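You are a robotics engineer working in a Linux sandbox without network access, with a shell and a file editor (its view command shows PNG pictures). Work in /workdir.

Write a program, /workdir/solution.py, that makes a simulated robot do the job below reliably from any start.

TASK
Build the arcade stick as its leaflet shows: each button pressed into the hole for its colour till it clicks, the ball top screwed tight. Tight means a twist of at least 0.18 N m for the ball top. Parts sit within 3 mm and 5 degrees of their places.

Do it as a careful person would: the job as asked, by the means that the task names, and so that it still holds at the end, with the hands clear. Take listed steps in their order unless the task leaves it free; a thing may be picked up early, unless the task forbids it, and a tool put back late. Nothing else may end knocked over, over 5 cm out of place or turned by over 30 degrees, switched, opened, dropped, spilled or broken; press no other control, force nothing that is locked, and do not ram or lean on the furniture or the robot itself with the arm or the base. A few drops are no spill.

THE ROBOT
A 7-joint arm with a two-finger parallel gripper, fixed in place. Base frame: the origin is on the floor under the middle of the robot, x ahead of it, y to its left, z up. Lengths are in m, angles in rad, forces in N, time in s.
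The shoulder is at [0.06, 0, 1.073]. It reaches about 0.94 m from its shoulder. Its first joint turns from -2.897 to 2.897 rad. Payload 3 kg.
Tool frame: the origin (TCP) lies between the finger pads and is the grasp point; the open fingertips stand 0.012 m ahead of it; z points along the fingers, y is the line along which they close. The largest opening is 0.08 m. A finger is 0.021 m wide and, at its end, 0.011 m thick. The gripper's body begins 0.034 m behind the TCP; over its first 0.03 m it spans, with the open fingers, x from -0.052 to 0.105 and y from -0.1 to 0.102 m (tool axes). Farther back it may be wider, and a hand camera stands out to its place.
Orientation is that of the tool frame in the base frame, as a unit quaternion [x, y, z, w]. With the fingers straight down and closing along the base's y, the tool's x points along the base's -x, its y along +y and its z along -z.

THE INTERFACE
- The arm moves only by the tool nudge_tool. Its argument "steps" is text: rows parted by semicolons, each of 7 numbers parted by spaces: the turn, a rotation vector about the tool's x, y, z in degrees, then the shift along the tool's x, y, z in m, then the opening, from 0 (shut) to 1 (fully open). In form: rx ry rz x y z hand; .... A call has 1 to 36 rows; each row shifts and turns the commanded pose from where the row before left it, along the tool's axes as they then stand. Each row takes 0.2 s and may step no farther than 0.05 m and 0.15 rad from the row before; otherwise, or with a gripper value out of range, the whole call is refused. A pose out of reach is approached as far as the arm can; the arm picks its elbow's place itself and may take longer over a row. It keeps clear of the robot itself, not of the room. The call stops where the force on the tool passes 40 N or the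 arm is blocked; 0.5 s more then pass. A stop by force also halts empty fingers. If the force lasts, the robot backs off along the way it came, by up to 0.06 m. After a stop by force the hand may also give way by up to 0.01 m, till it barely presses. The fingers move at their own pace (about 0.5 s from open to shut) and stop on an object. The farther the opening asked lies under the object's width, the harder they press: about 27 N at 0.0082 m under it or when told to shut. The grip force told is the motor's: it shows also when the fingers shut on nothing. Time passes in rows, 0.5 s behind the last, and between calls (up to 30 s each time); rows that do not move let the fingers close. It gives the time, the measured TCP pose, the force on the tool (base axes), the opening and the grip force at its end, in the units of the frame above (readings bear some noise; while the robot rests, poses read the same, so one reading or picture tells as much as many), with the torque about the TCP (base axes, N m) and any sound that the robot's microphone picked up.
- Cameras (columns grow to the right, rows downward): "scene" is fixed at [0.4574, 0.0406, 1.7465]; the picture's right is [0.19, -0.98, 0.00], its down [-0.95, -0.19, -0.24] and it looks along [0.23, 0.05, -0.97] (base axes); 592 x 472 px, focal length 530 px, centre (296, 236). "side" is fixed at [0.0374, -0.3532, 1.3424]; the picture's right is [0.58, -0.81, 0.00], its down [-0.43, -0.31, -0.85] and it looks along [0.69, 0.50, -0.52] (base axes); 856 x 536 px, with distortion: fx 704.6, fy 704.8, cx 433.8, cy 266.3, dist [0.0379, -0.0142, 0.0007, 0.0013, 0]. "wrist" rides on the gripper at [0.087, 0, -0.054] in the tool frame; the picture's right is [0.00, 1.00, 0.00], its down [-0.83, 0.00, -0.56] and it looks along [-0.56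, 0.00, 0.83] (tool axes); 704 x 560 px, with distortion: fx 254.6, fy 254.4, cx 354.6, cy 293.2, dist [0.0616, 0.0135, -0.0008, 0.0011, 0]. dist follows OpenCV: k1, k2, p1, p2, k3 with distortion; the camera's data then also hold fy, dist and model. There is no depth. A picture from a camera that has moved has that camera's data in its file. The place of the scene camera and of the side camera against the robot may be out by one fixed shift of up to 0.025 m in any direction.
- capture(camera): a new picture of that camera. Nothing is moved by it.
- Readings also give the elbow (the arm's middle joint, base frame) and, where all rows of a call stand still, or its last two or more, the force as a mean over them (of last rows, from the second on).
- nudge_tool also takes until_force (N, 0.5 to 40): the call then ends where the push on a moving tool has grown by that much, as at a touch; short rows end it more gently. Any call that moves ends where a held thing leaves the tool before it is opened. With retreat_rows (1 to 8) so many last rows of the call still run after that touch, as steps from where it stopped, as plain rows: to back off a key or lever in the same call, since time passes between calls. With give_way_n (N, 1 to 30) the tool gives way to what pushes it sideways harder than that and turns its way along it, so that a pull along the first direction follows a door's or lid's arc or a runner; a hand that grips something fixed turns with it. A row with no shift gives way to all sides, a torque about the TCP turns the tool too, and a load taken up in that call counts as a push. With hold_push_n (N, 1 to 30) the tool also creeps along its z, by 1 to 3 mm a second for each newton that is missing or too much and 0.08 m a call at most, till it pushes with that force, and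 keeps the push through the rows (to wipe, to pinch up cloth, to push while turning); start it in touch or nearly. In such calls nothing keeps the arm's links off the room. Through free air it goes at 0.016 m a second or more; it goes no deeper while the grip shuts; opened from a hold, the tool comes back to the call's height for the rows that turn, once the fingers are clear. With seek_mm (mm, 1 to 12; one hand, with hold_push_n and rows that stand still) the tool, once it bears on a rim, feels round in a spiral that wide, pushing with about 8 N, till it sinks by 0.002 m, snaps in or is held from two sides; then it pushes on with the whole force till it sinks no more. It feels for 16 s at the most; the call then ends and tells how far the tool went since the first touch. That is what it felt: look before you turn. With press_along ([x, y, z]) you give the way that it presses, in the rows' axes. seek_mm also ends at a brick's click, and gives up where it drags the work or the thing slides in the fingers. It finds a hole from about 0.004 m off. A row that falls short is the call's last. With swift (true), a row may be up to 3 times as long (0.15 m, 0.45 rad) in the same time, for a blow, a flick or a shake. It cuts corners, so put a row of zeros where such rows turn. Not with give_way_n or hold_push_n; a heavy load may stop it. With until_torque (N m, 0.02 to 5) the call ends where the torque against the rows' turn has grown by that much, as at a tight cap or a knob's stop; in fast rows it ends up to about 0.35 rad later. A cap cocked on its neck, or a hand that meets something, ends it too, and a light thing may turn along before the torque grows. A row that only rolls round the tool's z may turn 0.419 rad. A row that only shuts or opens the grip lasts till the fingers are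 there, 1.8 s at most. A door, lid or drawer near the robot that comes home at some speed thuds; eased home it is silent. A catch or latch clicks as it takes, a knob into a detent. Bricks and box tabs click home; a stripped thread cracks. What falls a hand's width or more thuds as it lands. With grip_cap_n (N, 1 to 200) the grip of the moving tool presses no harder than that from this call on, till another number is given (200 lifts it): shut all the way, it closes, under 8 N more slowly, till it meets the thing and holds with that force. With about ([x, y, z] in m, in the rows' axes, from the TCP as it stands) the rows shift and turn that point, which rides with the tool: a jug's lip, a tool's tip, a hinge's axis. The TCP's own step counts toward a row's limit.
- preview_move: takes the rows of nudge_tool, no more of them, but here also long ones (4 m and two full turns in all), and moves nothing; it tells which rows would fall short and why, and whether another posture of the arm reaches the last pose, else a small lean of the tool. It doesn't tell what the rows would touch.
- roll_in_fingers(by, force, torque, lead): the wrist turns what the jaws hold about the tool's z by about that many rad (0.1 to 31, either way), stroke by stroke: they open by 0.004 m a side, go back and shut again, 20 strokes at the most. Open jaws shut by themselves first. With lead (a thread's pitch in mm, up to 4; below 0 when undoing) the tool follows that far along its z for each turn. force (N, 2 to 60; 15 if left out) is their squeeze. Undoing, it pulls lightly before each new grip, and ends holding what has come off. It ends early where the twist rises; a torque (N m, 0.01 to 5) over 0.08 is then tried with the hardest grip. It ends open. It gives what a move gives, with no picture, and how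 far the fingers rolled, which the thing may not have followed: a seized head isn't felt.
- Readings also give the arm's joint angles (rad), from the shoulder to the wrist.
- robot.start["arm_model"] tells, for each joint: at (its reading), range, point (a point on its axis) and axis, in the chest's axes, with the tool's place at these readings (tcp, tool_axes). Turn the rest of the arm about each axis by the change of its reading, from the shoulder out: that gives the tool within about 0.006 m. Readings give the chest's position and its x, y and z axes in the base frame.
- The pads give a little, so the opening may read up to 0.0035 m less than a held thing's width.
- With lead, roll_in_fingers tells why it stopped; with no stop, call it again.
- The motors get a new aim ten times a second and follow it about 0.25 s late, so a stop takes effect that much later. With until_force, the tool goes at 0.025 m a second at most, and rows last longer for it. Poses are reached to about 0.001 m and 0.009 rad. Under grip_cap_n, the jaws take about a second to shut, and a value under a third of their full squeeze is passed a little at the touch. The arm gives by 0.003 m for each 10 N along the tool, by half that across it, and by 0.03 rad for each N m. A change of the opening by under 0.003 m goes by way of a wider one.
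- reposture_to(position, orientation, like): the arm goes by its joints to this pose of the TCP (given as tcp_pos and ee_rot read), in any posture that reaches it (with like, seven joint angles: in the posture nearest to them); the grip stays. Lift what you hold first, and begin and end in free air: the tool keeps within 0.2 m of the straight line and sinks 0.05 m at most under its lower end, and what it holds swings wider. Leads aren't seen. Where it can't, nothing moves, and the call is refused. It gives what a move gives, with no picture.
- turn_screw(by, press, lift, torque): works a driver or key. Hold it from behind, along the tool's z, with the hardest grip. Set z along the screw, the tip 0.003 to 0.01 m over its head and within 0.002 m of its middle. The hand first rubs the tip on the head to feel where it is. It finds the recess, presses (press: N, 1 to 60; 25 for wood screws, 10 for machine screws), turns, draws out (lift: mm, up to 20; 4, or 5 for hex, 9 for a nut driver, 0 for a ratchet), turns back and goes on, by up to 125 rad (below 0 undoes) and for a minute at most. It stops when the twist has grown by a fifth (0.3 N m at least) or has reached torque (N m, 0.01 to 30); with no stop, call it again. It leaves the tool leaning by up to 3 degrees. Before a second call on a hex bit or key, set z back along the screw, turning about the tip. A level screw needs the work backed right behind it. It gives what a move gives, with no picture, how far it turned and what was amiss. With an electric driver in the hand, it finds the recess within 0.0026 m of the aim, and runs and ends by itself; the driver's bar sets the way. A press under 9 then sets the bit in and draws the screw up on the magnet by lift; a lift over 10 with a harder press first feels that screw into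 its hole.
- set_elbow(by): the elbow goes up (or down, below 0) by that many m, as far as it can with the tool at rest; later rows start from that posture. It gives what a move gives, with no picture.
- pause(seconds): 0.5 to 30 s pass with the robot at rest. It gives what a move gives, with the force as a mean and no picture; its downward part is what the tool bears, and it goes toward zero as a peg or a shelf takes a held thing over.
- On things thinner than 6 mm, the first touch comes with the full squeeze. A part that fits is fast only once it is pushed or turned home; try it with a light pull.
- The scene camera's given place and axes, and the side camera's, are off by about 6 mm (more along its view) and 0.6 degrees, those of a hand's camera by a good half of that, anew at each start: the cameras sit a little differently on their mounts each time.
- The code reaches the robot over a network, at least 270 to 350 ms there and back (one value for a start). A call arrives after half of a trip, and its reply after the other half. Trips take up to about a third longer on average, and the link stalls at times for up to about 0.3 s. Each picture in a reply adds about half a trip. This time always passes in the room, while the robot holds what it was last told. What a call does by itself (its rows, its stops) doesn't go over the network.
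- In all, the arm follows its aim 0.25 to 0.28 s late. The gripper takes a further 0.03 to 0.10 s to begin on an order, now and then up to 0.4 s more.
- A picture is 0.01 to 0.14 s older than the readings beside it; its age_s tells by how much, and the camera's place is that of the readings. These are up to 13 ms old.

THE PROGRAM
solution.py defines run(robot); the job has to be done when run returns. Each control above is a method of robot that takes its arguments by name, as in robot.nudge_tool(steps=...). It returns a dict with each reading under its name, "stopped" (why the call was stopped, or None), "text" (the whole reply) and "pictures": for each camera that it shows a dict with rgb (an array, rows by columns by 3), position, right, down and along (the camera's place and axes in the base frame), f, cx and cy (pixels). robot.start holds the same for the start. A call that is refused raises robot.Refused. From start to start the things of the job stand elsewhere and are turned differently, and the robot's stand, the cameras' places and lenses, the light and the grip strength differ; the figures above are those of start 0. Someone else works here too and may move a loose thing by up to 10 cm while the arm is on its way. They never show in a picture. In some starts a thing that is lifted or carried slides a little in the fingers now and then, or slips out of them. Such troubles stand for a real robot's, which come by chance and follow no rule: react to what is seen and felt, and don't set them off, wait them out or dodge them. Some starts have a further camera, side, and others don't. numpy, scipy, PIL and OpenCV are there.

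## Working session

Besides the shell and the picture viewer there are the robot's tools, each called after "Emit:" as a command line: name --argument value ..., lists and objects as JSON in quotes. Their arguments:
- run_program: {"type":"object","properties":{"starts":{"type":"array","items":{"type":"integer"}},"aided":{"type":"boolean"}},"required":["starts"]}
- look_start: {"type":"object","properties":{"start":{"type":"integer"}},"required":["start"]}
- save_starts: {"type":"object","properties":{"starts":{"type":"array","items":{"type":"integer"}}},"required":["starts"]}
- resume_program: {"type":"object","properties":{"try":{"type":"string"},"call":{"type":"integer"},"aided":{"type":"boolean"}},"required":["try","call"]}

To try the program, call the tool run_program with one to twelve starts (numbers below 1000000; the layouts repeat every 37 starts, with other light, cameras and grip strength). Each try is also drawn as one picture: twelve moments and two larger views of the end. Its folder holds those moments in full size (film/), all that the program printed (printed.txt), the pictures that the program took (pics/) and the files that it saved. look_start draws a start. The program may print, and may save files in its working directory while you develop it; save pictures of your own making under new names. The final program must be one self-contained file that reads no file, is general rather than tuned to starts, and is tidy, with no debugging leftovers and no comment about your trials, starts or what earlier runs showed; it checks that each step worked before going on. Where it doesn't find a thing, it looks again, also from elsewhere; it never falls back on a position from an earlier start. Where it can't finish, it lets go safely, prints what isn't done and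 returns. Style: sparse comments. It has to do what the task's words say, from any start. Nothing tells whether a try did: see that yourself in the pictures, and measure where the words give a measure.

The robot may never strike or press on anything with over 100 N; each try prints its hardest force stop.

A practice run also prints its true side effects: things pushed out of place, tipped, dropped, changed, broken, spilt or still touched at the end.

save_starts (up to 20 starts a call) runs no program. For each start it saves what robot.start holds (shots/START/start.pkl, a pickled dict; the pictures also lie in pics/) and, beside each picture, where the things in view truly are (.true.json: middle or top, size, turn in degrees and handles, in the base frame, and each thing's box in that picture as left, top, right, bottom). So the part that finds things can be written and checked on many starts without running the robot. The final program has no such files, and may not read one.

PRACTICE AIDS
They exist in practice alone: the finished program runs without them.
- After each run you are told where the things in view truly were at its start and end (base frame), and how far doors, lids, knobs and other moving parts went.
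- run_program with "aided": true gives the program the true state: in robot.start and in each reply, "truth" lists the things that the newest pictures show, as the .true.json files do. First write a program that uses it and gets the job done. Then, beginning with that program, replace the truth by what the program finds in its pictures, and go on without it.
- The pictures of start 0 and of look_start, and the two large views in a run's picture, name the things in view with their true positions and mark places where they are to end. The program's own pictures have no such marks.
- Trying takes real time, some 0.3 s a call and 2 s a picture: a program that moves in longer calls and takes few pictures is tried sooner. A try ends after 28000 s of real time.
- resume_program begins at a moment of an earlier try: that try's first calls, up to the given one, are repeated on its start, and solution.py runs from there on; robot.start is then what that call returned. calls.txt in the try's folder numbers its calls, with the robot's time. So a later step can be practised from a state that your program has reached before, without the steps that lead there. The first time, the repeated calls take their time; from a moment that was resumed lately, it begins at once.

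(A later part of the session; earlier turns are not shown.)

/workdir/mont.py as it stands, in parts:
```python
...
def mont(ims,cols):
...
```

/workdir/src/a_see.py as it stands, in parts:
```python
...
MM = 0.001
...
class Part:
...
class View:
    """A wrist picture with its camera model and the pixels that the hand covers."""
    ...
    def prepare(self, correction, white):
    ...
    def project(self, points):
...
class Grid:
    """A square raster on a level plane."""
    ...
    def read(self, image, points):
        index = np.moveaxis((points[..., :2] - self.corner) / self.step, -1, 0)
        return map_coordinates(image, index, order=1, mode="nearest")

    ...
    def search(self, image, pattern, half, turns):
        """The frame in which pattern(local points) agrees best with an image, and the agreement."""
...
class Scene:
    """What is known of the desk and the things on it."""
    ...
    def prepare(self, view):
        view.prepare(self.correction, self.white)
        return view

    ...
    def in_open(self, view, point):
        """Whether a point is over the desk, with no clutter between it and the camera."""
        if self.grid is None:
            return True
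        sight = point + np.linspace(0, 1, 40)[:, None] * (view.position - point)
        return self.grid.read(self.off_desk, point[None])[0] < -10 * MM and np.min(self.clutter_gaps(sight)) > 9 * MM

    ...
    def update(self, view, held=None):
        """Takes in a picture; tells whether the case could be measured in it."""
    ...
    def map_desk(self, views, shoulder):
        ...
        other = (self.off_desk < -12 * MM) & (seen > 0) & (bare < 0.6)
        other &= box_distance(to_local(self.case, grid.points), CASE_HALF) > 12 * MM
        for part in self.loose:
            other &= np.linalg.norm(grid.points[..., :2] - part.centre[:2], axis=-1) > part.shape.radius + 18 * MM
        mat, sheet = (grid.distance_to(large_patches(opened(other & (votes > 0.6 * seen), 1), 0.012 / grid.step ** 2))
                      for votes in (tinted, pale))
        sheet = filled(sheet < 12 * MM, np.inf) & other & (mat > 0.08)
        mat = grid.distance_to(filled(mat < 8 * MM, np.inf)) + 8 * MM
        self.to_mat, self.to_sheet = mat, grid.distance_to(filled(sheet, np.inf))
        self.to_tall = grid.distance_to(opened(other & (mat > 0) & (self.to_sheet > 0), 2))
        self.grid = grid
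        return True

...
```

```bash
cd /workdir && sed -n 362,400p src/a_see.py; cut -c1-230 runs/013_start41/log.txt | sed -n 1,140p
```

```text
def outline_fit(views, part, pose, start):
    """Fits pose(parameters) -> (centre, axis) of a part to the outline of its colour in the pictures."""
    shape, directions, x = part.shape, circle(32), np.append(start, 0.0)
    pieces = [view.around(part.points, 16 * MM * view.scale(part.centre) + 8) for view in views]
    masks = [piece.mask(shape.colour) for piece in pieces]
    for slack in (7 * MM, 4 * MM, 2.5 * MM):
        points, outlines = shape.at(*pose(x[:-1])), []
        for piece, mask in zip(pieces, masks):
            blob = mask & piece.cover([points], max(2, slack * piece.scale(part.centre)))
            blob = large_patches(opened(blob, 1), 0.1 * blob.sum())
            if blob.sum() < 10:
                return Part(part.kind, part.centre, part.axis)
            pixels = piece.project(points)
            outermost = (pixels @ directions.T).argmax(0)
            beyond = np.round(pixels[outermost] + 3 * directions).T[::-1]
            weight = 1.0 - map_coordinates(piece.hidden.astype(np.uint8), beyond, order=0, cval=1)
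            weight[points[outermost, 2] < points[:, 2].max() - 20 * MM] *= 0.4  # the foot stands in shade
            outlines.append((piece, (np.argwhere(blob)[:, ::-1] @ directions.T).max(0) + 0.3, weight))

        def errors(x):
            points = shape.at(*pose(x[:-1]))
            gaps = [((piece.project(points) @ directions.T).max(0) + x[-1] / MM - seen) * weight
                    for piece, seen, weight in outlines]
            return np.concatenate(gaps + [[x[-1] / MM] * 2])

        x = solve(errors, x, 1.0, 4)
    fitted = Part(part.kind, *pose(x[:-1]))
    fitted.match = np.mean([overlap(piece, mask, fitted) for piece, mask in zip(pieces, masks)])
    return fitted


def overlap(view, mask, part):
    """How well a part's outline agrees with a mask, up to 1."""
    inside = view.cover([part.points])
    near = view.cover([part.points], max(3, 7 * MM * view.scale(part.centre))) & ~view.hidden
    if (inside & near).sum() < 0.3 * inside.sum() or not (mask & inside).any():
        return 0.0
    hull = np.zeros(mask.shape, np.uint8)
    cv2.fillConvexPoly(hull, cv2.convexHull(cv2.findNonZero((mask & inside).astype(np.uint8))), 1)
1 nudge move<move<swing_to t4 rows 16 [ 339.1  229.4 1179.9] F [0.4, -0.4, 0.3] w80.2 q [ 0.5 -0.6  0.2  2.4  0.1  1.4 -0.1] ['mean force: [-0.06, 0.4, 0.0]'] 
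2 LOOK #0 ['find_case'] cpu1 
3 nudge move<move<calibrate t8 rows 8 [ 451.8  199.4 1046.7] F [-0.6, -0.1, 0.0] w80.2 q [ 0.3 -0.3  0.1  2.5  0.   1.  -0. ] ['mean force: [0.36, 0.21, -0.6]'] 
4 LOOK #1 ['calibrate'] cpu1 
5 nudge move<move<calibrate t11 rows 6 [450.5 200.2 947.8] F [0.4, 0.0, -0.2] w80.2 q [ 0.3 -0.1  0.2  2.6  0.   0.7 -0. ] ['mean force: [0.35, -0.17, -0.4]'] 
6 LOOK #2 ['calibrate'] cpu2 
7 nudge move<move<calibrate t15 rows 7 [447.4 198.3 937. ] F [-0.4, 0.4, 0.0] w80.2 q [ 0.3  0.2  0.2  2.2 -0.   1.3  0. ] ['mean force: [-0.1, 0.1, 0.07]'] 
8 LOOK #3 ['calibrate'] cpu3 
9 nudge move<move<calibrate t20 rows 18 [427.5 210.6 915.7] F [0.9, -0.7, -1.0] w80.2 q [ 0.4 -0.1  0.1  2.6  0.   0.6 -1.6] ['mean force: [0.14, 0.0, -0.04]'] 
10 LOOK #4 ['calibrate'] cpu4 
11 nudge move<move<calibrate t26 rows 15 [423.2 181.9 917.6] F [-1.0, -0.1, -0.1] w80.2 q [ 0.5 -0.1 -0.   2.7 -0.   0.6 -2.9] ['mean force: [0.25, 0.09, -0.4]'] 
12 LOOK #5 ['calibrate'] cpu5 
13 nudge move<move<calibrate t30 rows 6 [431.1 190.3 935.7] F [-0.1, -0.7, 0.4] w80.2 q [ 0.5  0.1 -0.   2.3  0.1  1.2 -3. ] ['mean force: [-0.37, 0.25, 0.14]'] 
14 LOOK #6 ['calibrate'] cpu6 
15 nudge move<move<calibrate t35 rows 17 [443.1 213.2 948.2] F [1.5, -0.6, 0.2] w80.2 q [ 0.4 -0.1  0.2  2.5 -0.3  0.8 -1.2] ['mean force: [-0.22, 0.03, 0.32]'] 
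16 LOOK #7 ['calibrate'] cpu7 
17 nudge move<move<survey t39 rows 6 [ 442.2  213.7 1037.4] F [0.0, 0.3, -0.6] w80.2 q [ 0.4 -0.3  0.2  2.5 -0.2  1.  -1.3] ['mean force: [-0.21, -0.15, 0.28]'] 
18 nudge move<move<swing_to t46 rows 28 [ 421.3   10.9 1178.9] F [-0.2, 0.2, 0.2] w80.2 q [-0.1 -0.6  0.1  2.4  0.1  1.4 -0.1] ['mean force: [-0.14, -0.01, 0.13]'] 
19 LOOK #8 ['survey'] cpu8 
20 nudge move<move<swing_to t49 rows 9 [ 379.5  162.8 1177.9] F [0.3, 0.5, 1.3] w80.2 q [ 0.1 -0.7  0.3  2.4  0.2  1.4 -0.2] ['mean force: [-0.2, 0.2, -0.03]'] 
21 LOOK #9 ['survey'] cpu8 
22 nudge move<move<swing_to t52 rows 9 [ 282.3  283.8 1176.6] F [0.2, 0.4, 0.5] w80.2 q [ 0.3 -0.7  0.4  2.4  0.3  1.4 -0.3] ['mean force: [-0.5, 0.11, 0.27]'] 
23 LOOK #10 ['survey'] cpu8 
24 nudge move<move<survey t56 rows 10 [ 439.4  194.1 1058.3] F [0.2, 0.2, -0.8] w80.2 q [ 0.1 -0.4  0.4  2.5  0.2  1.  -0.1] ['mean force: [0.41, -0.26, -0.27]'] 
25 LOOK #11 ['survey'] cpu9 
    plan [351.9 565.6 764.6] spin 12 pitch -5 legs 4 gaps [14 99 99 99 12 17 99 99 99 99]
26 nudge move<move<pick t67 rows 17 [350.6 568.6 880.4] F [-0.7, -0.3, -0.7] w38.3 q [ 0.5  0.6  0.6  1.9 -0.4  0.7  0.1] ['mean force: [0.2, 0.33, -0.3]'] 
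27 LOOK #12 ['pick', 'fit_button'] cpu16 
    case False [441.1 194.6 792.1] [ 0.1 -0.4] loose ye96 te92 ba91 pu89 st78 or93 or86 ye80 pu80 te79 | near start [352.  564.8 751.1] err[ 1.  -0.2 -1.9] tilt0
    plan [352.  564.8 764.6] spin 12 pitch -5 legs 4 gaps [15 99 99 99 12 17 99 99 99 99]
28 nudge move<move<pick t71 rows 3 [351.8 564.6 880.4] F [-0.6, 0.1, 0.4] w38.3 q [ 0.5  0.6  0.6  1.9 -0.5  0.7  0.1] ['mean force: [0.12, -0.3, 0.03]'] 
29 nudge move<feel<pick t76 rows 20 [352.1 564.2 794. ] F [-0.8, 0.5, -0.1] w38.3 q [ 0.6  0.7  0.5  1.9 -0.6  0.5  0.1] ['mean force: [0.13, -0.16, -0.25]'] 
30 LOOK #13 ['pick', 'fit_button'] cpu17 
    case False [441.1 194.6 792.1] [ 0.1 -0.4] loose pu86 wa64 st78 ye96 te92 ba91 or93 or86 ye80 pu80 te79 | near start [352.  564.8 751.1] err[ 1.  -0.2 -1.9] tilt0
    plan [352.  564.8 764.6] spin 12 pitch -5 legs 4 gaps [15 99 99 99 12 11 99 99 99 99]
31 nudge move<pick<fit_button t79 rows 3 [352.  564.3 794.1] F [0.9, 0.4, 0.5] w38.3 q [ 0.6  0.7  0.5  1.9 -0.6  0.5  0.1] ['mean force: [-0.01, -0.29, -0.21]'] 
32 nudge move<feel<pick t84 rows 17 [351.9 566.2 763.6] F [0.0, -0.4, 0.0] w38.3 q [ 0.6  0.8  0.4  1.9 -0.6  0.5  0.1] ['mean force: [-0.19, 0.19, -0.21]'] 
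33 nudge pick<fit_button t86 rows 2 [351.8 566.1 763.7] F [0.3, 0.9, 0.1] w25.4 q [ 0.6  0.8  0.4  1.9 -0.6  0.5  0.1] ['mean force: [0.05, 0.05, 0.0]'] 
34 LOOK #14 ['pick', 'fit_button'] cpu19 
35 nudge move<move<pick t88 rows 6 [352.5 565.5 877. ] F [0.9, -0.2, 0.2] w25.4 q [ 0.6  0.6  0.6  1.9 -0.4  0.7  0.1] ['mean force: [-0.29, -0.23, 0.67]'] 
    plan [507.  228.5 810.7] spin 48 pitch -5 legs 4 gaps [99 99 99 99 58 93 99  3 16 99]
36 nudge move<move<insert t93 rows 16 [506.2 228.  876.6] F [0.2, -0.5, -0.6] w25.4 q [-0.2  0.2  0.6  2.4 -0.2  0.5 -0.8] ['mean force: [0.42, -0.48, -0.17]'] 
37 LOOK #15 ['insert', 'fit_button'] cpu19 held start err[ 0.2 -0.3 -2.1] tilt0
    case True [440.9 194.7 792.1] [-0.1 -0.3] loose ye87 ye82 pu81 pu79 sl51 te92 ba91 or93 or86 te79 
    plan [506.7 228.8 810.7] spin 48 pitch -5 legs 4 gaps [99 99 99 99 58 23 99  3 16 99]
38 nudge move<move<insert t96 rows 3 [507.2 229.1 877.9] F [0.0, 0.1, -0.2] w25.4 q [-0.2  0.2  0.6  2.4 -0.1  0.5 -0.8] ['mean force: [0.1, -0.31, -0.07]'] 
39 nudge move<feel<insert t100 rows 14 [505.7 229.9 823. ] F [-0.6, 0.5, 0.3] w25.4 q [-0.1  0.4  0.5  2.4 -0.3  0.4 -0.6] ['mean force: [-0.15, -0.18, -0.28]'] 
40 LOOK #16 ['insert', 'fit_button'] cpu21 held start err[-0.2 -0.1 -1.6] tilt0
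    case True [440.9 195.  792.1] [-0.1  0. ] loose ye87 pu78 st73 ye82 pu81 sl51 te92 ba91 or93 or86 te79 
    plan [506.7 229.1 810.7] spin 48 pitch -5 legs 4 gaps [99 99 99 99 58  5 99  3 16 99]
41 nudge move<move<insert t103 rows 3 [506.5 229.4 821.1] F [-0.6, -0.5, -0.6] w25.4 q [-0.1  0.4  0.5  2.4 -0.3  0.4 -0.6] ['mean force: [-0.15, -0.1, -0.02]'] 
42 nudge move<feel<insert t107 rows 13 [506.9 228.9 810.6] F [0.0, -1.2, -0.5] w25.4 q [-0.1  0.4  0.5  2.4 -0.4  0.3 -0.6] ['mean force: [-0.22, -0.98, 0.31]'] 
43 nudge let_go<insert<fit_button t108 rows 2 [506.9 228.9 810.5] F [-0.2, 0.0, -0.4] w31.1 q [-0.1  0.4  0.5  2.4 -0.4  0.3 -0.6] ['mean force: [0.33, -0.39, -0.03]'] 
44 nudge move<move<insert t110 rows 5 [505.7 229.5 829.6] F [0.4, 0.1, -0.3] w31.1 q [-0.1  0.4  0.5  2.4 -0.3  0.4 -0.6] ['mean force: [-0.03, -0.05, 0.26]'] 
    plan [506.4 228.1 816.1] spin 48 pitch 0 legs 4 gaps [99 99 99 99 65  5 99 10 19 99]
45 nudge move<move<press_home t113 rows 7 [506.5 229.8 833.3] F [0.1, -0.2, 0.9] w0.0 q [-0.1  0.4  0.5  2.4 -0.4  0.5 -0.6] ['mean force: [0.55, -0.35, -0.56]'] 
46 nudge move<feel<press_home t115 rows 9 [508.1 226.3 818.8] F [-0.4, -0.5, 0.7] w0.0 q [-0.1  0.4  0.5  2.4 -0.4  0.5 -0.5] ['mean force: [0.03, -0.14, 0.09]'] 
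47 nudge move<feel<press_home t118 rows 21 [507.9 227.2 815.1] F [-0.4, -0.1, 0.3] w0.0 q [-0.1  0.4  0.5  2.4 -0.5  0.4 -0.5] ['heard: snap', "stopped in row 7: the force on the tool changed by as much as was asked; the commanded
48 nudge move<move<press_home t119 rows 3 [506.2 228.  817.9] F [0.8, -0.5, 0.5] w0.0 q [-0.1  0.4  0.5  2.4 -0.4  0.5 -0.5] ['mean force: [0.27, 0.37, 0.16]'] 
49 nudge move<move<press_home t121 rows 3 [505.8 227.6 831.7] F [-0.2, 0.1, 0.0] w0.0 q [-0.1  0.4  0.5  2.4 -0.4  0.5 -0.6] ['mean force: [-0.25, -0.05, 0.26]'] 
    plan [470.4 472.7 764.6] spin 26 pitch 0 legs 4 gaps [99 99 99 99 13 12 99 32 85 49]
50 nudge move<move<pick t125 rows 13 [471.8 474.2 878.9] F [-0.2, 0.5, 0.7] w43.9 q [ 0.3  0.6  0.6  1.9 -0.4  0.8 -0.2] ['mean force: [-0.1, 0.29, 0.13]'] 
51 LOOK #17 ['pick', 'fit_button'] cpu23 
    case False [440.9 195.  792.1] [-0.1  0. ] loose or96 ye93 or93 te92 ba88 wa87 pu87 te87 sl82L ye87 pu78 st73 sl51 | near teal [469.8 473.  751.1] err[-0.2  1.  -1.9] tilt0
    plan [469.8 473.  764.6] spin 26 pitch 0 legs 4 gaps [99 99 99 99 13 13 99 32 86 49]
52 nudge move<move<pick t129 rows 3 [469.9 472.8 878.9] F [-0.4, 0.1, -0.3] w43.9 q [ 0.3  0.6  0.6  1.9 -0.4  0.8 -0.2] ['mean force: [0.07, 0.38, 0.03]'] 
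53 nudge move<feel<pick t134 rows 19 [468.  471.6 793.4] F [0.4, -0.3, -0.4] w43.9 q [ 0.4  0.7  0.5  1.9 -0.5  0.7 -0.1] ['mean force: [-0.01, 0.01, -0.16]'] 
54 LOOK #18 ['pick', 'fit_button'] cpu26 
    case False [440.9 195.  792.1] [-0.1  0. ] loose or98 te89 te86 ye93 or93 ba88 wa87 pu87 sl82L ye87 pu78 st73 sl51 
    plan [539.3 480.  764.6] spin 30 pitch 0 legs 4 gaps [96 99 99 99 13 30 99 37 99  9]
55 nudge move<move<pick t139 rows 8 [539.  478.1 878.1] F [0.6, 0.4, 1.5] w43.9 q [ 0.3  0.7  0.6  1.7 -0.4  0.9 -0.3] ['mean force: [0.83, 0.18, -0.53]'] 
56 LOOK #19 ['pick', 'fit_button'] cpu28 
    case False [440.9 195.  792.1] [-0.1  0. ] loose te99 or93 te91 pu89 wa89 ba88 pu85 sl81L ye93 or93 ye87 st73 sl51 | near teal [539.2 480.4 751.1] err[ 1.2  0.4 -1.9] tilt0
    plan [539.2 480.4 764.6] spin 30 pitch 0 legs 4 gaps [96 99 99 99 13 30 99 38 99 12]
57 nudge move<move<pick t143 rows 3 [538.9 481.1 878.2] F [-0.9, -0.6, -0.1] w43.9 q [ 0.3  0.7  0.6  1.7 -0.4  0.9 -0.3] ['mean force: [-0.1, 0.18, 0.01]'] 
58 nudge move<feel<pick t148 rows 19 [539.7 482.3 795.5] F [-0.1, 0.4, -0.5] w43.9 q [ 0.4  0.9  0.5  1.6 -0.5  0.8 -0.2] ['mean force: [0.1, 0.31, -0.25]'] 
59 LOOK #20 ['pick', 'fit_button'] cpu30 
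    case False [440.9 195.  792.1] [-0.1  0. ] loose te99 wa90 ba89 te87 st57 or93 pu89 pu85 sl81L ye93 or93 ye87 st73 sl51 | near teal [538.8 479.7 751.1] err[ 0.8 -0.3 -1.9] tilt0
    plan [538.8 479.7 764.6] spin 30 pitch 0 legs 4 gaps [97 99 99 99 13 31 99 37 99 12]
60 nudge move<pick<fit_button t152 rows 3 [538.9 478.6 795.6] F [-0.5, -0.3, -0.4] w43.9 q [ 0.4  0.8  0.5  1.7 -0.5  0.8 -0.2] ['mean force: [0.04, 0.14, 0.16]'] 
61 nudge move<feel<pick t156 rows 18 [538.6 480.5 764.5] F [0.3, 0.3, -0.6] w43.9 q [ 0.4  0.9  0.4  1.6 -0.5  0.7 -0.2] ['mean force: [-0.02, 0.08, -0.14]'] 
62 nudge pick<fit_button t158 rows 2 [538.3 480.7 764.5] F [0.2, 0.2, 0.0] w31.3 q [ 0.4  0.9  0.4  1.6 -0.5  0.7 -0.2] ['mean force: [0.2, 0.23, 0.15]'] 
63 LOOK #21 ['pick', 'fit_button'] cpu32 
64 nudge move<move<pick t161 rows 6 [539.1 481.4 877.3] F [0.5, -0.7, -0.4] w31.3 q [ 0.3  0.7  0.6  1.7 -0.5  0.9 -0.3] ['mean force: [-0.1, -0.42, 0.38]'] 
    plan [447.6 193.6 809.5] spin 11 pitch 0 legs 4 gaps [99 99 99 99 58  8 43  3 16 99]
65 nudge move<move<insert t165 rows 14 [448.6 192.4 879.1] F [0.0, 1.1, 0.2] w31.2 q [-0.1  0.   0.5  2.6 -0.   0.5 -0.2] ['mean force: [-0.27, -0.44, -0.09]'] 
66 LOOK #22 ['insert', 'fit_button'] cpu33 held teal err[ 0.3  0.2 -1.3] tilt0
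    case True [441.2 194.7 792.1] [ 0.2 -0.3] loose ba89 pu84 pu82 st66 te99 wa90 st57 or93 sl81L ye93 or93 ye87 st73 
    plan [447.9 193.2 809.5] spin 11 pitch 0 legs 4 gaps [99 99 99 99 58  8 43  3 17 99]
67 nudge move<move<insert t168 rows 3 [447.3 193.  878.9] F [-0.6, 0.2, 0.1] w31.2 q [-0.1  0.   0.5  2.6 -0.   0.5 -0.2] ['mean force: [-0.07, -0.27, -0.18]'] 
68 nudge move<feel<insert t172 rows 14 [447.8 193.8 823.3] F [0.0, 0.3, -0.1] w31.2 q [-0.   0.2  0.4  2.6 -0.3  0.3  0. ] ['mean force: [-0.06, 0.01, -0.19]'] 
69 LOOK #23 ['insert', 'fit_button'] cpu34 held teal err[ 0.1 -0.5 -2.1] tilt0
    case True [441.  195.  792.1] [ 0. -0.] loose pu79 sl81L ba89 pu84 st66 te99 wa90 st57 or93 ye93 or93 ye87 st73 
    plan [447.7 193.5 809.5] spin 11 pitch 0 legs 4 gaps [99 99 99 99 58  8 43  3 16 99]
70 nudge move<move<insert t175 rows 3 [447.7 193.8 822.4] F [0.4, 1.3, 0.4] w31.2 q [-0.   0.2  0.4  2.6 -0.3  0.3  0. ] ['mean force: [-0.13, 0.0, -0.19]'] 
71 nudge move<feel<insert t179 rows 15 [446.5 193.2 808.6] F [-0.5, 0.2, -0.2] w31.2 q [ 0.   0.3  0.4  2.6 -0.3  0.3  0.1] ['mean force: [-0.05, -0.19, -0.29]'] 
72 nudge let_go<insert<fit_button t180 rows 2 [447.3 193.9 808.7] F [-0.1, -0.1, -0.1] w36.9 q [ 0.   0.3  0.4  2.6 -0.3  0.3  0.1] ['mean force: [-0.21, -0.12, -0.01]'] 
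73 nudge move<move<insert t182 rows 5 [446.8 193.1 828.1] F [0.2, -0.5, 0.7] w36.9 q [-0.   0.2  0.5  2.6 -0.2  0.4 -0. ] ['mean force: [-0.08, -0.16, -0.01]'] 
    plan [447.1 193.1 816.1] spin 11 pitch 0 legs 4 gaps [99 99 99 99 65  9 43 10 22 99]
74 nudge move<move<press_home t184 rows 3 [446.9 194.3 832.5] F [-0.3, 0.0, -0.1] w0.2 q [-0.   0.2  0.5  2.6 -0.2  0.4 -0. ] ['mean force: [-0.17, 0.03, 0.17]'] 
75 nudge move<feel<press_home t186 rows 9 [448.2 192.3 820.1] F [-0.1, 0.9, -0.5] w0.2 q [-0.   0.2  0.4  2.6 -0.3  0.3 -0. ] ['mean force: [-0.02, 0.04, 0.13]'] 
76 nudge move<feel<press_home t189 rows 23 [447.4 193.3 814.1] F [-0.9, -1.2, 1.9] w0.2 q [ 0.   0.2  0.4  2.6 -0.3  0.3  0. ] ['heard: snap', "stopped in row 9: the force on the tool changed by as much as was asked; the commanded
77 nudge move<move<press_home t191 rows 3 [447.2 192.1 818.5] F [0.6, 0.0, 0.0] w0.2 q [-0.   0.2  0.4  2.6 -0.3  0.3  0. ] ['mean force: [0.1, -0.22, 0.13]'] 
78 nudge move<move<press_home t192 rows 3 [446.9 193.6 831.7] F [0.5, 1.3, 0.1] w0.2 q [-0.   0.2  0.4  2.6 -0.2  0.4 -0. ] ['mean force: [-0.28, 0.03, -0.05]'] 
    plan [451.1 401.3 764.6] spin -8 pitch 0 legs 4 gaps [99 99 99 99 13 33 65  4 51 76]
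79 nudge move<move<pick t196 rows 11 [451.  401.2 877.5] F [0.4, 0.1, -0.8] w43.4 q [ 0.3  0.4  0.5  2.2 -0.3  0.7  0.4] ['mean force: [0.2, 0.38, -0.04]'] 
80 LOOK #24 ['pick', 'fit_button'] cpu36 
    case True [441.1 195.1 792.1] [0.1 0.1] loose or96 ye92 or90 ba89 te86 pu84 pu82 sl81L st66 wa90 st57 ye87 st73 | near orange [451.5 401.7 751.1] err[ 0.5  0.7 -1.9] tilt0
    plan [451.5 401.7 764.6] spin -8 pitch 0 legs 4 gaps [99 99 99 99 13 33 65  4 51 71]
81 nudge move<move<pick t199 rows 3 [451.3 401.2 878.1] F [0.0, 0.9, 0.5] w43.4 q [ 0.3  0.4  0.5  2.2 -0.3  0.7  0.4] ['mean force: [0.15, 0.28, 0.07]'] 
82 nudge move<feel<pick t204 rows 19 [450.6 401.8 794.8] F [-0.4, 0.2, 0.3] w43.4 q [ 0.4  0.6  0.4  2.1 -0.4  0.5  0.5] ['mean force: [0.06, -0.09, -0.26]'] 
83 LOOK #25 ['pick', 'fit_button'] cpu38 
    case False [441.1 195.1 792.1] [0.1 0.1] loose or95 or93 ba92 pu85 ye92 te86 pu82 sl81L st66 wa90 st57 ye87 st73 | near orange [450.5 400.1 751.1] err[-0.5 -0.9 -1.9] tilt0
    plan [450.5 400.1 764.6] spin -8 pitch 0 legs 4 gaps [99 99 99 99 13 33 64  4 49 72]
84 nudge move<pick<fit_button t208 rows 3 [451.2 400.6 794.7] F [0.3, -1.0, -0.2] w43.4 q [ 0.4  0.6  0.4  2.1 -0.5  0.5  0.5] ['mean force: [-0.12, 0.31, 0.0]'] 
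85 nudge move<feel<pick t212 rows 18 [449.7 398.6 764. ] F [-0.3, -0.2, -0.3] w43.4 q [ 0.4  0.6  0.4  2.1 -0.5  0.4  0.5] ['mean force: [0.12, 0.07, -0.08]'] 
86 nudge pick<fit_button t214 rows 2 [449.7 398.6 764.1] F [-0.8, 0.0, -0.1] w31.7 q [ 0.4  0.6  0.4  2.1 -0.5  0.4  0.5] ['mean force: [0.1, -0.21, 0.18]'] 
87 LOOK #26 ['pick', 'fit_button'] cpu39 
88 nudge move<move<pick t216 rows 6 [449.2 398.2 880.9] F [-0.3, -0.7, -0.4] w31.7 q [ 0.2  0.4  0.6  2.2 -0.3  0.6  0.4] ['mean force: [0.07, -0.16, 0.37]'] 
    plan [461.3 160.8 808.8] spin -97 pitch -0 legs 4 gaps [99 99 99 99 57  8 10  2 27 99]
89 nudge move<move<insert t222 rows 20 [461.5 161.3 876.6] F [-0.1, -0.1, -0.6] w31.7 q [ 0.1  0.   0.2  2.6 -0.   0.5  1.7] ['mean force: [-0.29, -0.37, -0.15]'] 
90 LOOK #27 ['insert', 'fit_button'] cpu40 held orange err[ 0.7  1.8 -2.1] tilt1
    case True [441.3 194.3 792.1] [ 0.3 -0.7] loose or95 ba92 pu85 ye92 te86 pu82 sl81L st66 wa90 st57 ye87 
    plan [461.6 160.1 808.8] spin -96 pitch -0 legs 4 gaps [99 99 99 99 57 99 10  2 27 99]
91 nudge move<move<insert t225 rows 3 [460.5 160.3 876.5] F [0.4, 0.4, -0.9] w31.7 q [ 0.1  0.   0.2  2.6 -0.   0.5  1.7] ['mean force: [-0.04, 0.14, 0.29]'] 
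92 nudge move<feel<insert t228 rows 13 [463.  160.4 820.8] F [0.5, -0.7, 0.2] w31.7 q [ 0.2  0.2  0.2  2.6 -0.1  0.3  1.8] ['mean force: [0.19, -0.19, -0.53]'] 
93 LOOK #28 ['insert', 'fit_button'] cpu41 held orange err[ 0.8  1.9 -1.9] tilt1
    case True [440.8 194.2 792.1] [-0.2 -0.8] loose st72 sl63 or95 ba92 pu85 ye92 te86 pu82 sl81L st66 wa90 st57 ye87 
    plan [461.  159.9 808.8] spin -96 pitch -0 legs 4 gaps [99 99 99 99 57 13 10  2 27 99]
94 nudge move<move<insert t233 rows 3 [460.1 159.6 820.9] F [-0.7, -0.5, -0.7] w31.7 q [ 0.2  0.2  0.2  2.6 -0.1  0.3  1.8] ['mean force: [-0.16, 0.19, -0.31]'] 
95 nudge move<feel<insert t234 rows 3 [460.4 159.9 821.8] F [-0.2, 0.5, -0.3] w31.7 q [ 0.2  0.2  0.2  2.6 -0.1  0.3  1.8] ['mean force: [-0.06, -0.02, 0.49]'] 
96 LOOK #29 ['insert', 'fit_button'] cpu43 held orange err[ 0.3  1.2 -1.9] tilt1
    case True [441.  194.1 792.1] [-0.  -0.9] loose st73 sl72 or95 ba92 pu85 ye92 te86 pu82 sl81L st66 wa90 st57 ye87 
    plan [461.3 159.9 808.8] spin -96 pitch -0 legs 4 gaps [99 99 99 99 57 10 10  2 27 99]
97 nudge move<move<insert t238 rows 3 [461.4 159.7 821.9] F [0.1, 0.2, -0.4] w31.7 q [ 0.2  0.2  0.2  2.6 -0.1  0.3  1.8] ['mean force: [0.17, -0.07, 0.1]'] 
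98 nudge move<feel<insert t241 rows 16 [461.4 160.2 816. ] F [0.0, 0.3, 0.2] w31.7 q [ 0.2  0.2  0.2  2.6 -0.2  0.3  1.8] ["stopped in row 9: the force on the tool changed by as much as was asked; the commanded pose now lies on th
99 nudge move<move<insert t243 rows 3 [460.6 159.  821.4] F [0.3, 0.5, 0.4] w31.7 q [ 0.2  0.2  0.2  2.6 -0.1  0.3  1.8] ['mean force: [0.2, 0.13, -0.03]'] 
100 LOOK #30 ['insert', 'fit_button'] cpu46 held orange err[ 0.6  1.5 -1.5] tilt1
    case True [441.1 194.4 792.1] [ 0.1 -0.6] loose st73 sl71 or95 ba92 pu85 ye92 te86 pu82 sl81L st66 wa90 st57 ye87 
    plan [461.4 160.1 808.8] spin -96 pitch -0 legs 4 gaps [99 99 99 99 57  9 10  2 27 99]
```

View /workdir/runs/013_start41/film.png

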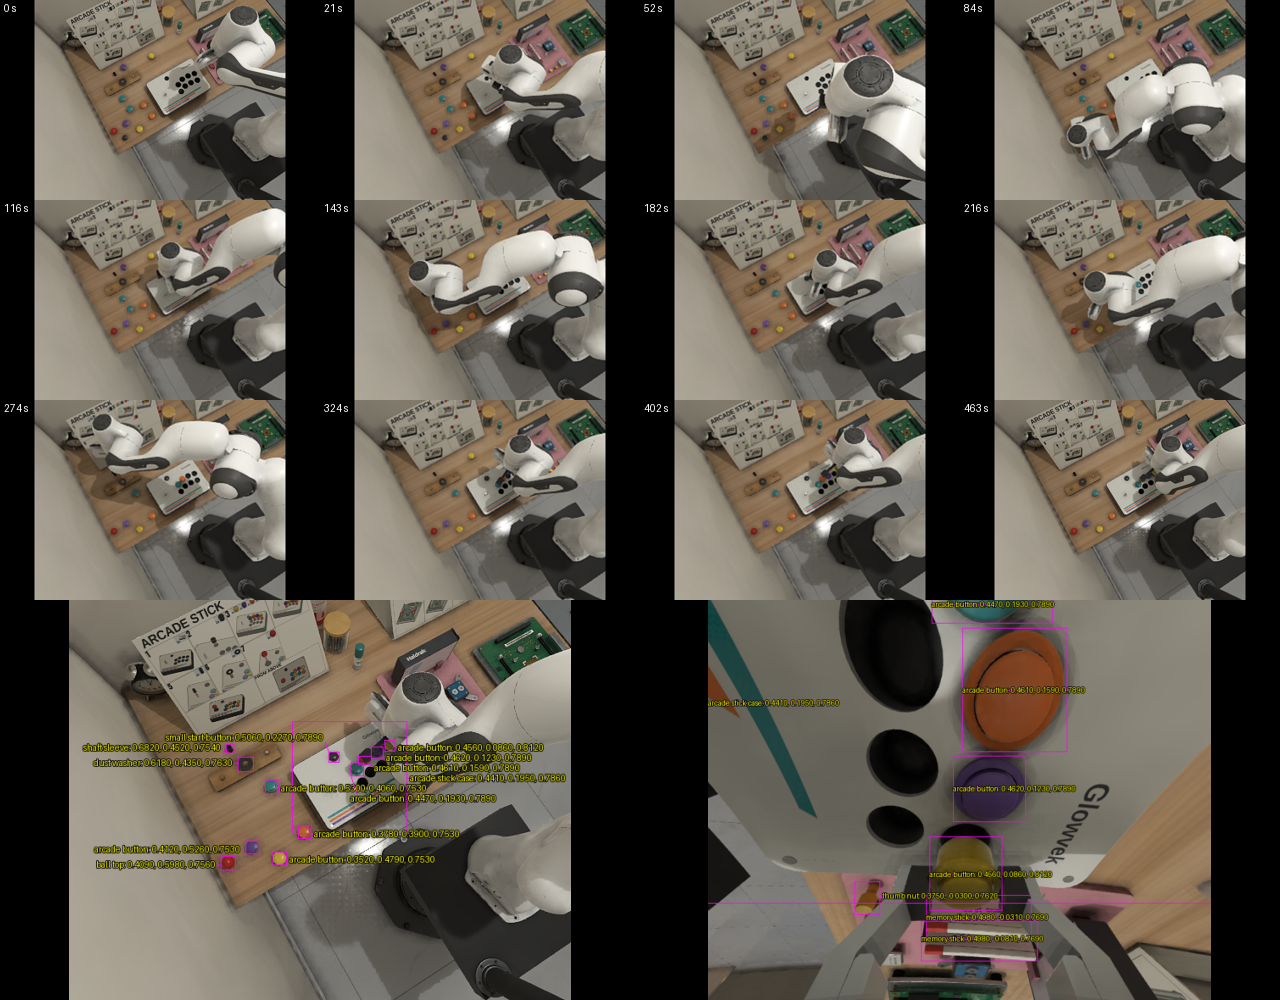

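```bash
cd /workdir && cat > lg.py <<'EOF'
import sys,re,glob
# lg.py START|dir [from] [to] [pattern]
d=sorted(glob.glob('runs/*_start%s'%sys.argv[1]))[-1] if sys.argv[1].isdigit() else sys.argv[1]
a,b=(int(sys.argv[2]),int(sys.argv[3])) if len(sys.argv)>3 else (0,10**6)
pat=sys.argv[4] if len(sys.argv)>4 else ''
n=0
for l in open(d+'/log.txt'):
    m=re.match(r'(\d+) ',l)
    if m: n=int(m.group(1))
    if not a<=n<=b: continue
    l=re.sub(r"\['mean force[^\]]*\]'\]",'',l.rstrip())
    l=re.sub(r"'mean force[^\]]*\]',? ?",'',l)
    l=re.sub(r" q \[[^\]]*\]",'',l)
    l=re.sub(r"nudge (move<)*",'',l)
    l=re.sub(r"stopped in row (\d+): the force on the tool changed.*",r'TOUCH\1',l)
    l=re.sub(r"\s+",' ',l)
    l=re.sub(r"loose [^|]*",'',l) if 'loose' not in pat else l
    if re.search(pat,l): print(l[:200])
EOF
python lg.py 41 100 160
```

```text
100 LOOK #30 ['insert', 'fit_button'] cpu46 held orange err[ 0.6 1.5 -1.5] tilt1
 case True [441.1 194.4 792.1] [ 0.1 -0.6] 
 plan [461.4 160.1 808.8] spin -96 pitch -0 legs 4 gaps [99 99 99 99 57 9 10 2 27 99]
101 insert t247 rows 3 [460.1 160.2 822.3] F [0.4, 0.9, -0.7] w31.7 
102 feel<insert t250 rows 16 [461.5 160.9 814.7] F [-0.9, 1.6, -0.7] w31.7 ["TOUCH10
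103 let_go<insert<fit_button t251 rows 2 [460.8 159.8 815. ] F [0.6, -0.8, -0.9] w37.6 
104 insert t253 rows 5 [460.8 160.3 835.2] F [-0.8, 1.1, -0.1] w37.6 
 plan [461.7 159.2 816.1] spin -97 pitch -0 legs 4 gaps [99 99 99 99 65 9 8 10 35 99]
105 press_home t255 rows 3 [461.6 159.6 831.8] F [0.9, -0.2, 0.2] w0.0 
106 feel<press_home t257 rows 8 [462. 158.2 820.5] F [0.1, 0.1, -0.8] w0.0 
107 feel<press_home t260 rows 23 [462.1 158.5 814.1] F [-0.2, 1.0, 0.7] w0.0 ['heard: snap', "TOUCH9
108 press_home t261 rows 3 [461.5 159.8 818.3] F [-0.2, 0.5, 0.0] w0.0 
109 press_home t263 rows 3 [461.8 159.4 832.3] F [0.0, 0.2, 0.4] w0.0 
 plan [697.3 391.8 764.6] spin -62 pitch 0 legs 4 gaps [99 99 99 9 13 14 99 87 99 29]
110 pick t268 rows 16 [696.2 389.9 878.1] F [0.3, -0.2, -0.7] w43.4 
111 LOOK #31 ['pick', 'fit_button'] cpu49
 case False [441.1 194.4 792.1] [ 0.1 -0.6] | near purple [694. 392.3 751.1] err[ 1. 0.3 -1.9] tilt0
 plan [694. 392.3 764.6] spin -62 pitch 0 legs 4 gaps [99 99 99 12 13 22 99 83 99 25]
112 pick t273 rows 3 [693.7 392.7 877.6] F [-0.4, 0.3, -0.3] w43.4 
113 feel<pick t278 rows 19 [694.4 393.5 794.4] F [0.1, -0.6, 0.4] w43.4 
114 LOOK #32 ['pick', 'fit_button'] cpu53
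 case False [441.1 194.4 792.1] [ 0.1 -0.6] | near purple [693.6 392.6 751.1] err[ 0.6 0.6 -1.9] tilt0
 plan [693.6 392.6 764.6] spin -62 pitch 0 legs 4 gaps [99 99 99 12 13 21 99 83 99 25]
115 pick<fit_button t282 rows 3 [693.2 392.1 794.3] F [-1.0, -0.2, 0.3] w43.4 
116 feel<pick t287 rows 17 [693.1 392.2 764.6] F [0.6, 0.1, -0.1] w43.4 
117 pick<fit_button t288 rows 2 [693.1 392.3 764.8] F [0.2, -0.6, -0.7] w31.5 
118 LOOK #33 ['pick', 'fit_button'] cpu55
119 pick t291 rows 6 [694.4 392.4 877.7] F [-0.4, 0.3, 0.1] w0.1 ['stopped in row 6: the held thing left the tool; the commanded pose is now the measured one'] stopped in row 6: the held thing left th
120 recover t293 rows 3 [694.6 392.5 878.6] F [-0.2, 0.4, 0.3] w0.1 
121 LOOK #34 ['recover'] cpu55
 case False [441.1 194.4 792.1] [ 0.1 -0.6] | near purple [703.7 402.8 751.1] err[ 0.7 -0.2 -1.9] tilt0
 plan [703.7 402.8 764.6] spin -62 pitch -5 legs 4 gaps [99 99 99 8 12 23 99 87 99 36]
122 pick t297 rows 3 [703.3 402.4 877.8] F [-0.6, -0.4, 0.1] w43.7 
123 LOOK #35 ['pick', 'fit_button'] cpu58
 case False [441.1 194.4 792.1] [ 0.1 -0.6] | near purple [703.2 403.1 751.1] err[ 0.2 0.1 -1.9] tilt0
 plan [703.2 403.1 764.6] spin -62 pitch -5 legs 4 gaps [99 99 99 8 12 17 99 87 99 35]
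124 pick t302 rows 3 [703.2 402.4 876.9] F [0.0, 0.1, 0.5] w43.7 
125 feel<pick t306 rows 19 [701.1 402.6 796.6] F [-0.1, -0.6, 0.6] w43.7 
126 LOOK #36 ['pick', 'fit_button'] cpu61
 case False [441.1 194.4 792.1] [ 0.1 -0.6] | near purple [703.6 403.1 751.1] err[ 0.6 0.1 -1.9] tilt0
 plan [703.6 403.1 764.6] spin -62 pitch -5 legs 4 gaps [99 99 99 8 12 17 99 87 99 35]
127 pick<fit_button t310 rows 3 [703.5 403.1 795.5] F [0.7, -0.5, -0.4] w43.7 
128 feel<pick t315 rows 18 [703.9 403.7 766.1] F [-1.3, 0.9, 0.3] w43.7 
129 pick<fit_button t316 rows 2 [704. 403.7 766. ] F [-0.1, -0.1, -0.3] w31.1 
130 LOOK #37 ['pick', 'fit_button'] cpu62
131 pick t319 rows 6 [702.9 404.9 876.5] F [0.5, 0.1, -0.2] w31.1 
 plan [462.3 122.9 810.9] spin -84 pitch -5 legs 4 gaps [99 99 99 99 58 33 7 3 47 99]
132 insert t323 rows 16 [463.6 122.7 876.6] F [-0.6, -0.2, 0.3] w31.2 
133 LOOK #38 ['insert', 'fit_button'] cpu63 held purple err[ 1.2 -0.5 -0.5] tilt0
 case True [441.4 194.6 792.1] [ 0.4 -0.4] 
 plan [462.4 123.1 810.9] spin -85 pitch -5 legs 4 gaps [99 99 99 99 58 99 7 3 47 99]
134 insert t326 rows 3 [461.6 122.7 876.4] F [-1.2, 0.1, 0.0] w31.2 
135 feel<insert t330 rows 13 [461.7 122.8 824.7] F [-0.6, -0.2, 0.1] w31.2 
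136 LOOK #39 ['insert', 'fit_button'] cpu64 held purple err[ 0.1 -0.8 -0.3] tilt0
 case True [441.3 194.1 792.1] [ 0.3 -0.9] 
 plan [462.3 122.6 810.9] spin -85 pitch -5 legs 4 gaps [99 99 99 99 58 13 7 3 47 99]
137 insert t334 rows 3 [461.4 122.5 824.6] F [-0.2, -0.2, -0.4] w31.2 
138 feel<insert t338 rows 16 [462.5 123.1 810. ] F [-3.0, -1.3, 0.2] w31.2 
139 let_go<insert<fit_button t339 rows 2 [463.4 122.5 810.1] F [-0.5, -0.3, 0.0] w37.3 
140 insert t341 rows 5 [462.4 123. 829.9] F [0.2, -0.6, -0.2] w37.3 
 plan [462.2 122.9 816.1] spin -85 pitch -0 legs 4 gaps [99 99 99 99 65 12 6 10 57 99]
141 press_home t344 rows 7 [461.8 122.1 832. ] F [0.9, -0.2, 0.5] w0.0 
142 feel<press_home t346 rows 8 [463. 123.3 821.2] F [0.1, -0.3, -0.5] w0.0 
143 feel<press_home t349 rows 24 [463.3 123.4 814.1] F [0.3, -0.1, 0.2] w0.0 ['heard: snap', "TOUCH10
144 press_home t351 rows 3 [462. 123.2 817.5] F [-0.6, -0.1, 0.2] w0.0 
145 press_home t352 rows 3 [462.5 122.9 831.4] F [0.8, -0.4, 0.4] w0.0 
 plan [674.1 225.2 764.6] spin -88 pitch -5 legs 4 gaps [99 99 99 7 12 95 51 29 99 53]
146 pick t356 rows 12 [673. 227.1 877.7] F [0.6, 0.0, 0.4] w43.5 
147 LOOK #40 ['pick', 'fit_button'] cpu67
 case False [441.3 194.1 792.1] [ 0.3 -0.9] | near yellow [673.8 225.6 751.1] err[ 0.8 -0.4 -1.9] tilt0
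 plan [673.8 225.6 764.6] spin -88 pitch 0 legs 4 gaps [99 99 99 5 13 99 52 30 99 63]
148 pick t361 rows 3 [673.7 224.7 878. ] F [1.1, 0.4, 0.2] w43.5 
149 LOOK #41 ['pick', 'fit_button'] cpu70
 case False [441.3 194.1 792.1] [ 0.3 -0.9] | near yellow [673.8 226.2 751.1] err[ 0.8 0.2 -1.9] tilt0
 plan [673.8 226.2 764.6] spin -88 pitch 0 legs 4 gaps [99 99 99 5 13 99 52 30 99 63]
150 pick t366 rows 3 [673.4 225.9 877.9] F [-0.2, -0.8, -0.3] w43.5 
151 feel<pick t371 rows 19 [672.6 225.2 794.8] F [-0.2, -0.1, 0.2] w43.5 
152 LOOK #42 ['pick', 'fit_button'] cpu73
 case False [441.3 194.1 792.1] [ 0.3 -0.9] | near yellow [673.5 226.8 751.1] err[ 0.5 0.8 -1.9] tilt0
 plan [673.5 226.8 764.6] spin -88 pitch 0 legs 4 gaps [99 99 99 5 13 99 51 30 99 63]
153 pick<fit_button t375 rows 3 [673. 226.2 794.9] F [0.7, 0.8, -0.2] w43.5 
154 feel<pick t379 rows 18 [672.8 226.1 765.6] F [0.0, -1.0, -0.8] w43.5 
155 pick<fit_button t381 rows 2 [672.9 226.1 765.7] F [0.0, 0.3, -0.6] w31.5 
156 LOOK #43 ['pick', 'fit_button'] cpu75
157 pick t383 rows 6 [671.6 225.8 879.4] F [-0.9, 0.6, 0.2] w31.5 
 plan [456.6 86.6 808.4] spin -95 pitch -0 legs 4 gaps [99 82 99 99 57 35 8 2 86 99]
158 insert t387 rows 11 [457.6 85.7 877.2] F [-0.2, 0.4, -0.3] w31.5 
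159 LOOK #44 ['insert', 'fit_button'] cpu76 held yellow err[-0.1 0.4 -2. ] tilt0
 case True [441.1 194.7 792.1] [ 0.1 -0.3] 
 plan [456.6 87.2 808.4] spin -95 pitch -0 legs 4 gaps [99 83 99 99 57 24 8 2 86 99]
160 insert t391 rows 3 [456.8 87.3 877.3] F [0.8, 0.0, 0.2] w31.5 
```

```bash
cd /workdir && python lg.py 41 160 180 | grep -v -e 'case True'; grep -n 'the force on the tool changed' runs/013_start41/log.txt | head -2 | cut -c150-700; sed -n 1,200p show.py; cat mont.py
```

```text
160 insert t391 rows 3 [456.8 87.3 877.3] F [0.8, 0.0, 0.2] w31.5 
161 feel<insert t394 rows 13 [456.3 87.1 822.2] F [-0.9, 0.8, -0.9] w31.5 
162 LOOK #45 ['insert', 'fit_button'] cpu78 held yellow err[ 1. 0.7 -2. ] tilt0
 case False [441.1 194.7 792.1] [ 0.1 -0.3] 
 plan [456.6 87.2 808.4] spin -95 pitch -0 legs 4 gaps [99 83 99 99 57 13 8 2 86 99]
163 insert t398 rows 5 [456.6 87.7 877.9] F [0.0, 0.5, 0.6] w31.5 
164 LOOK #46 ['insert', 'fit_button'] cpu79 held yellow err[ 0. 1. -2.3] tilt0
 plan [456.8 87.1 808.4] spin -95 pitch -0 legs 4 gaps [99 83 99 99 57 24 8 2 86 99]
165 insert t402 rows 3 [456. 86.6 878. ] F [0.1, 0.1, 0.1] w31.5 
166 feel<insert t405 rows 13 [456.7 87.4 823.6] F [0.3, 0.2, -0.5] w31.5 
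167 LOOK #47 ['insert', 'fit_button'] cpu81 held yellow err[ 0.1 0.9 -1.6] tilt0
 case False [441.3 194.6 792.1] [ 0.3 -0.4] 
 plan [456.8 87.1 808.4] spin -95 pitch -0 legs 4 gaps [99 83 99 99 57 13 8 2 86 99]
168 insert t409 rows 5 [457.3 86.3 878.2] F [0.8, 0.8, -0.8] w31.5 
169 LOOK #48 ['insert', 'fit_button'] cpu83 held yellow err[ 0.6 0.9 -2.3] tilt0
 plan [456.6 87. 808.4] spin -95 pitch -0 legs 4 gaps [99 83 99 99 57 24 8 2 86 99]
170 insert t413 rows 3 [455.9 87.2 878. ] F [0.1, -0.4, -0.1] w31.5 
171 feel<insert t416 rows 13 [457.1 87.3 823.1] F [-0.3, 1.0, 0.2] w31.5 
172 LOOK #49 ['insert', 'fit_button'] cpu84 held yellow err[ 0.4 0.4 -2. ] tilt0
 case False [441.1 194.5 792.1] [ 0.1 -0.5] 
 plan [456.6 87. 808.4] spin -95 pitch -0 legs 4 gaps [99 83 99 99 57 10 8 2 86 99]
173 insert t421 rows 5 [455.2 87. 878.2] F [0.9, 0.0, 0.4] w31.5 
174 LOOK #50 ['insert', 'fit_button'] cpu86 held yellow err[ 0.8 0.2 -2.1] tilt0
 plan [456.8 86.8 808.4] spin -95 pitch -0 legs 4 gaps [99 82 99 99 57 24 8 2 86 99]
175 insert t424 rows 3 [456.3 86.6 878.1] F [-0.7, 0.2, -1.0] w31.5 
176 feel<insert t428 rows 13 [456.5 86.5 823.8] F [0.9, -0.6, -0.1] w31.5 
177 LOOK #51 ['insert', 'fit_button'] cpu88 held yellow err[-0.1 0.9 -1.6] tilt0
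 case False [441.2 194.3 792.1] [ 0.2 -0.7] 
 plan [456.8 86.8 808.4] spin -95 pitch -0 legs 4 gaps [99 82 99 99 57 11 8 2 86 99]
178 insert t432 rows 5 [455.9 86.1 877.6] F [-0.1, 0.0, -0.3] w31.5 
179 LOOK #52 ['insert', 'fit_button'] cpu90 held yellow err[ 0.3 0.4 -1.9] tilt0
 plan [456.7 87.1 808.4] spin -95 pitch -0 legs 4 gaps [99 83 99 99 57 24 8 2 86 99]
180 insert t436 rows 3 [456.6 86.9 877.4] F [-1.4, 0.5, -0.8] w31.5 
opped in row 7: the force on the tool changed by as much as was asked; the commanded pose now lies on the row's line, as far along as the tool got"] stopped in row 7: the force on the tool changed by as much as was asked; the commanded pose now lies on the row's line, as far along as the tool got
topped in row 9: the force on the tool changed by as much as was asked; the commanded pose now lies on the row's line, as far along as the tool got"] stopped in row 9: the force on the tool changed by as much as was asked; the commanded pose now lies on the row's line, as far along as the tool got
import sys,glob,pickle
from mont import *
def last(s): return sorted(glob.glob(f'runs/*_start{s}'))[-1]
if __name__=='__main__':
    S=pickle.load(open(last(sys.argv[1])+'/shots.pkl','rb')); a,b=int(sys.argv[2]),int(sys.argv[3])
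    x0,y0,x1,y1=map(int,sys.argv[4].split(',')) if len(sys.argv)>4 else (235,250,475,490)
    ims=[]
    for c in S[a:b]:
        if c['rgb'].shape[0]!=560: continue
        i=cv2.resize(c['rgb'][y0:y1,x0:x1,::-1],None,fx=400/(x1-x0),fy=400/(x1-x0),interpolation=cv2.INTER_CUBIC); cv2.putText(i,c['tag'],(5,20),0,.7,(0,0,255),2); ims.append(i)
    cv2.imwrite('v/a.png',mont(ims,4))
import sys,cv2,numpy as np
def mont(ims,cols):
    h=max(i.shape[0] for i in ims); w=max(i.shape[1] for i in ims)
    rows=(len(ims)+cols-1)//cols
    o=np.zeros((rows*h,cols*w,3),np.uint8)
    for k,i in enumerate(ims):
        if i.ndim==2: i=cv2.cvtColor(i,cv2.COLOR_GRAY2BGR)
        o[k//cols*h:k//cols*h+i.shape[0],k%cols*w:k%cols*w+i.shape[1]]=i
    return o
```

```bash
cd /workdir && cat > rp.py <<'EOF'
"""replay helper: rp.load(start or dir) -> shots; rp.view(shot) -> (scene, view)"""
import sys,glob,pickle,os
from mont import *
ns={}
for p in ('a_see','b_arm'): exec(compile(open(f'/workdir/src/{p}.py').read(),p,'exec'),ns)
globals().update({k:v for k,v in ns.items() if not k.startswith('__')})
np.set_printoptions(suppress=True,precision=1,linewidth=200)
def rdir(s): return sorted(glob.glob(f'/workdir/runs/*_start{s}'))[-1] if str(s).isdigit() else s
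def load(s):
    S=pickle.load(open(rdir(s)+'/shots.pkl','rb'))
    for c in S: c['dir']=rdir(s)
    return S
def rgb(c): return cv2.imdecode(c['pic']['rgb'],1)
def view(c,state=None,mp=True):
    sc=Scene()
    for k,v in (state or c['state']).items(): setattr(sc,k,v)
    if mp and os.path.exists(c['dir']+'/map.pkl') and c['who'][0] not in ('find_case','calibrate','survey'):
        m=pickle.load(open(c['dir']+'/map.pkl','rb'))
        for k in ('to_mat','to_tall','to_sheet','off_desk','walls'): setattr(sc,k,m[k])
        sc.grid=Grid(m['corner']+.72,sc.desk,.72,4*MM)
    pic=dict(c['pic']); pic['rgb']=rgb(c)
    return sc,sc.prepare(View(pic,c['p'],c['R'],c['w']))
def held(c):
    if not c['held']: return None
    k,ce,ax=c['held']; return Part(k,c['p']+c['R']@ce,c['R']@ax)
def draw(im,v,pts,col=(0,255,0),s=1,off=(0,0)):
    h=cv2.convexHull(np.round(((v.project(pts)+.5-off)*s-.5)*8).astype(np.int32)); cv2.polylines(im,[h],True,col,1,cv2.LINE_AA,3)
if __name__=='__main__':
    S=load(sys.argv[1]); idx=[int(i) for i in sys.argv[2].split(',')]
    x0,y0,x1,y1=map(int,sys.argv[3].split(',')) if len(sys.argv)>3 else (0,0,704,560)
    cols=int(sys.argv[4]) if len(sys.argv)>4 else 3
    W=min(1400//cols,900); ims=[]
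    for i in idx:
        im=cv2.resize(rgb(S[i])[y0:y1,x0:x1,::-1],None,fx=W/(x1-x0),fy=W/(x1-x0),interpolation=cv2.INTER_CUBIC)
        cv2.putText(im,'#%d %s'%(i,S[i]['who'][0]),(5,20),0,.6,(0,0,255),2); ims.append(im)
    cv2.imwrite('v/a.png',mont(ims,cols))
EOF
sed -n 400,425p src/a_see.py; python rp.py 41 13,14,15,16,45,47
```

```text
    cv2.fillConvexPoly(hull, cv2.convexHull(cv2.findNonZero((mask & inside).astype(np.uint8))), 1)
    common = 0.75 * ((hull > 0) & near).sum() + 0.25 * (mask & inside).sum()
    return float(common / ((inside | mask) & near).sum())


class Scene:
    """What is known of the desk and the things on it."""

    def __init__(self):
        self.correction, self.edge_bias, self.white = np.zeros(6), 0.0, np.ones(3)
        self.desk = USUAL_DESK_HEIGHT
        self.case = self.stand = self.grid = None
        self.loose, self.placed = [], {}

    def prepare(self, view):
        view.prepare(self.correction, self.white)
        return view

    def fitted_parts(self):
        return [Part(kind, to_world(self.case, local)) for kind, local in self.placed.values()]

    def case_solids(self):
        shaft = to_world(self.case, SHAFT + lattice([-0.005, 0.005], [-0.005, 0.005], [0, SHAFT_HEIGHT]))
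        return [to_world(self.case, CASE_CORNERS), shaft] + [part.points for part in self.fitted_parts()]

    def visible_edges(self, view, case, hidden):
```

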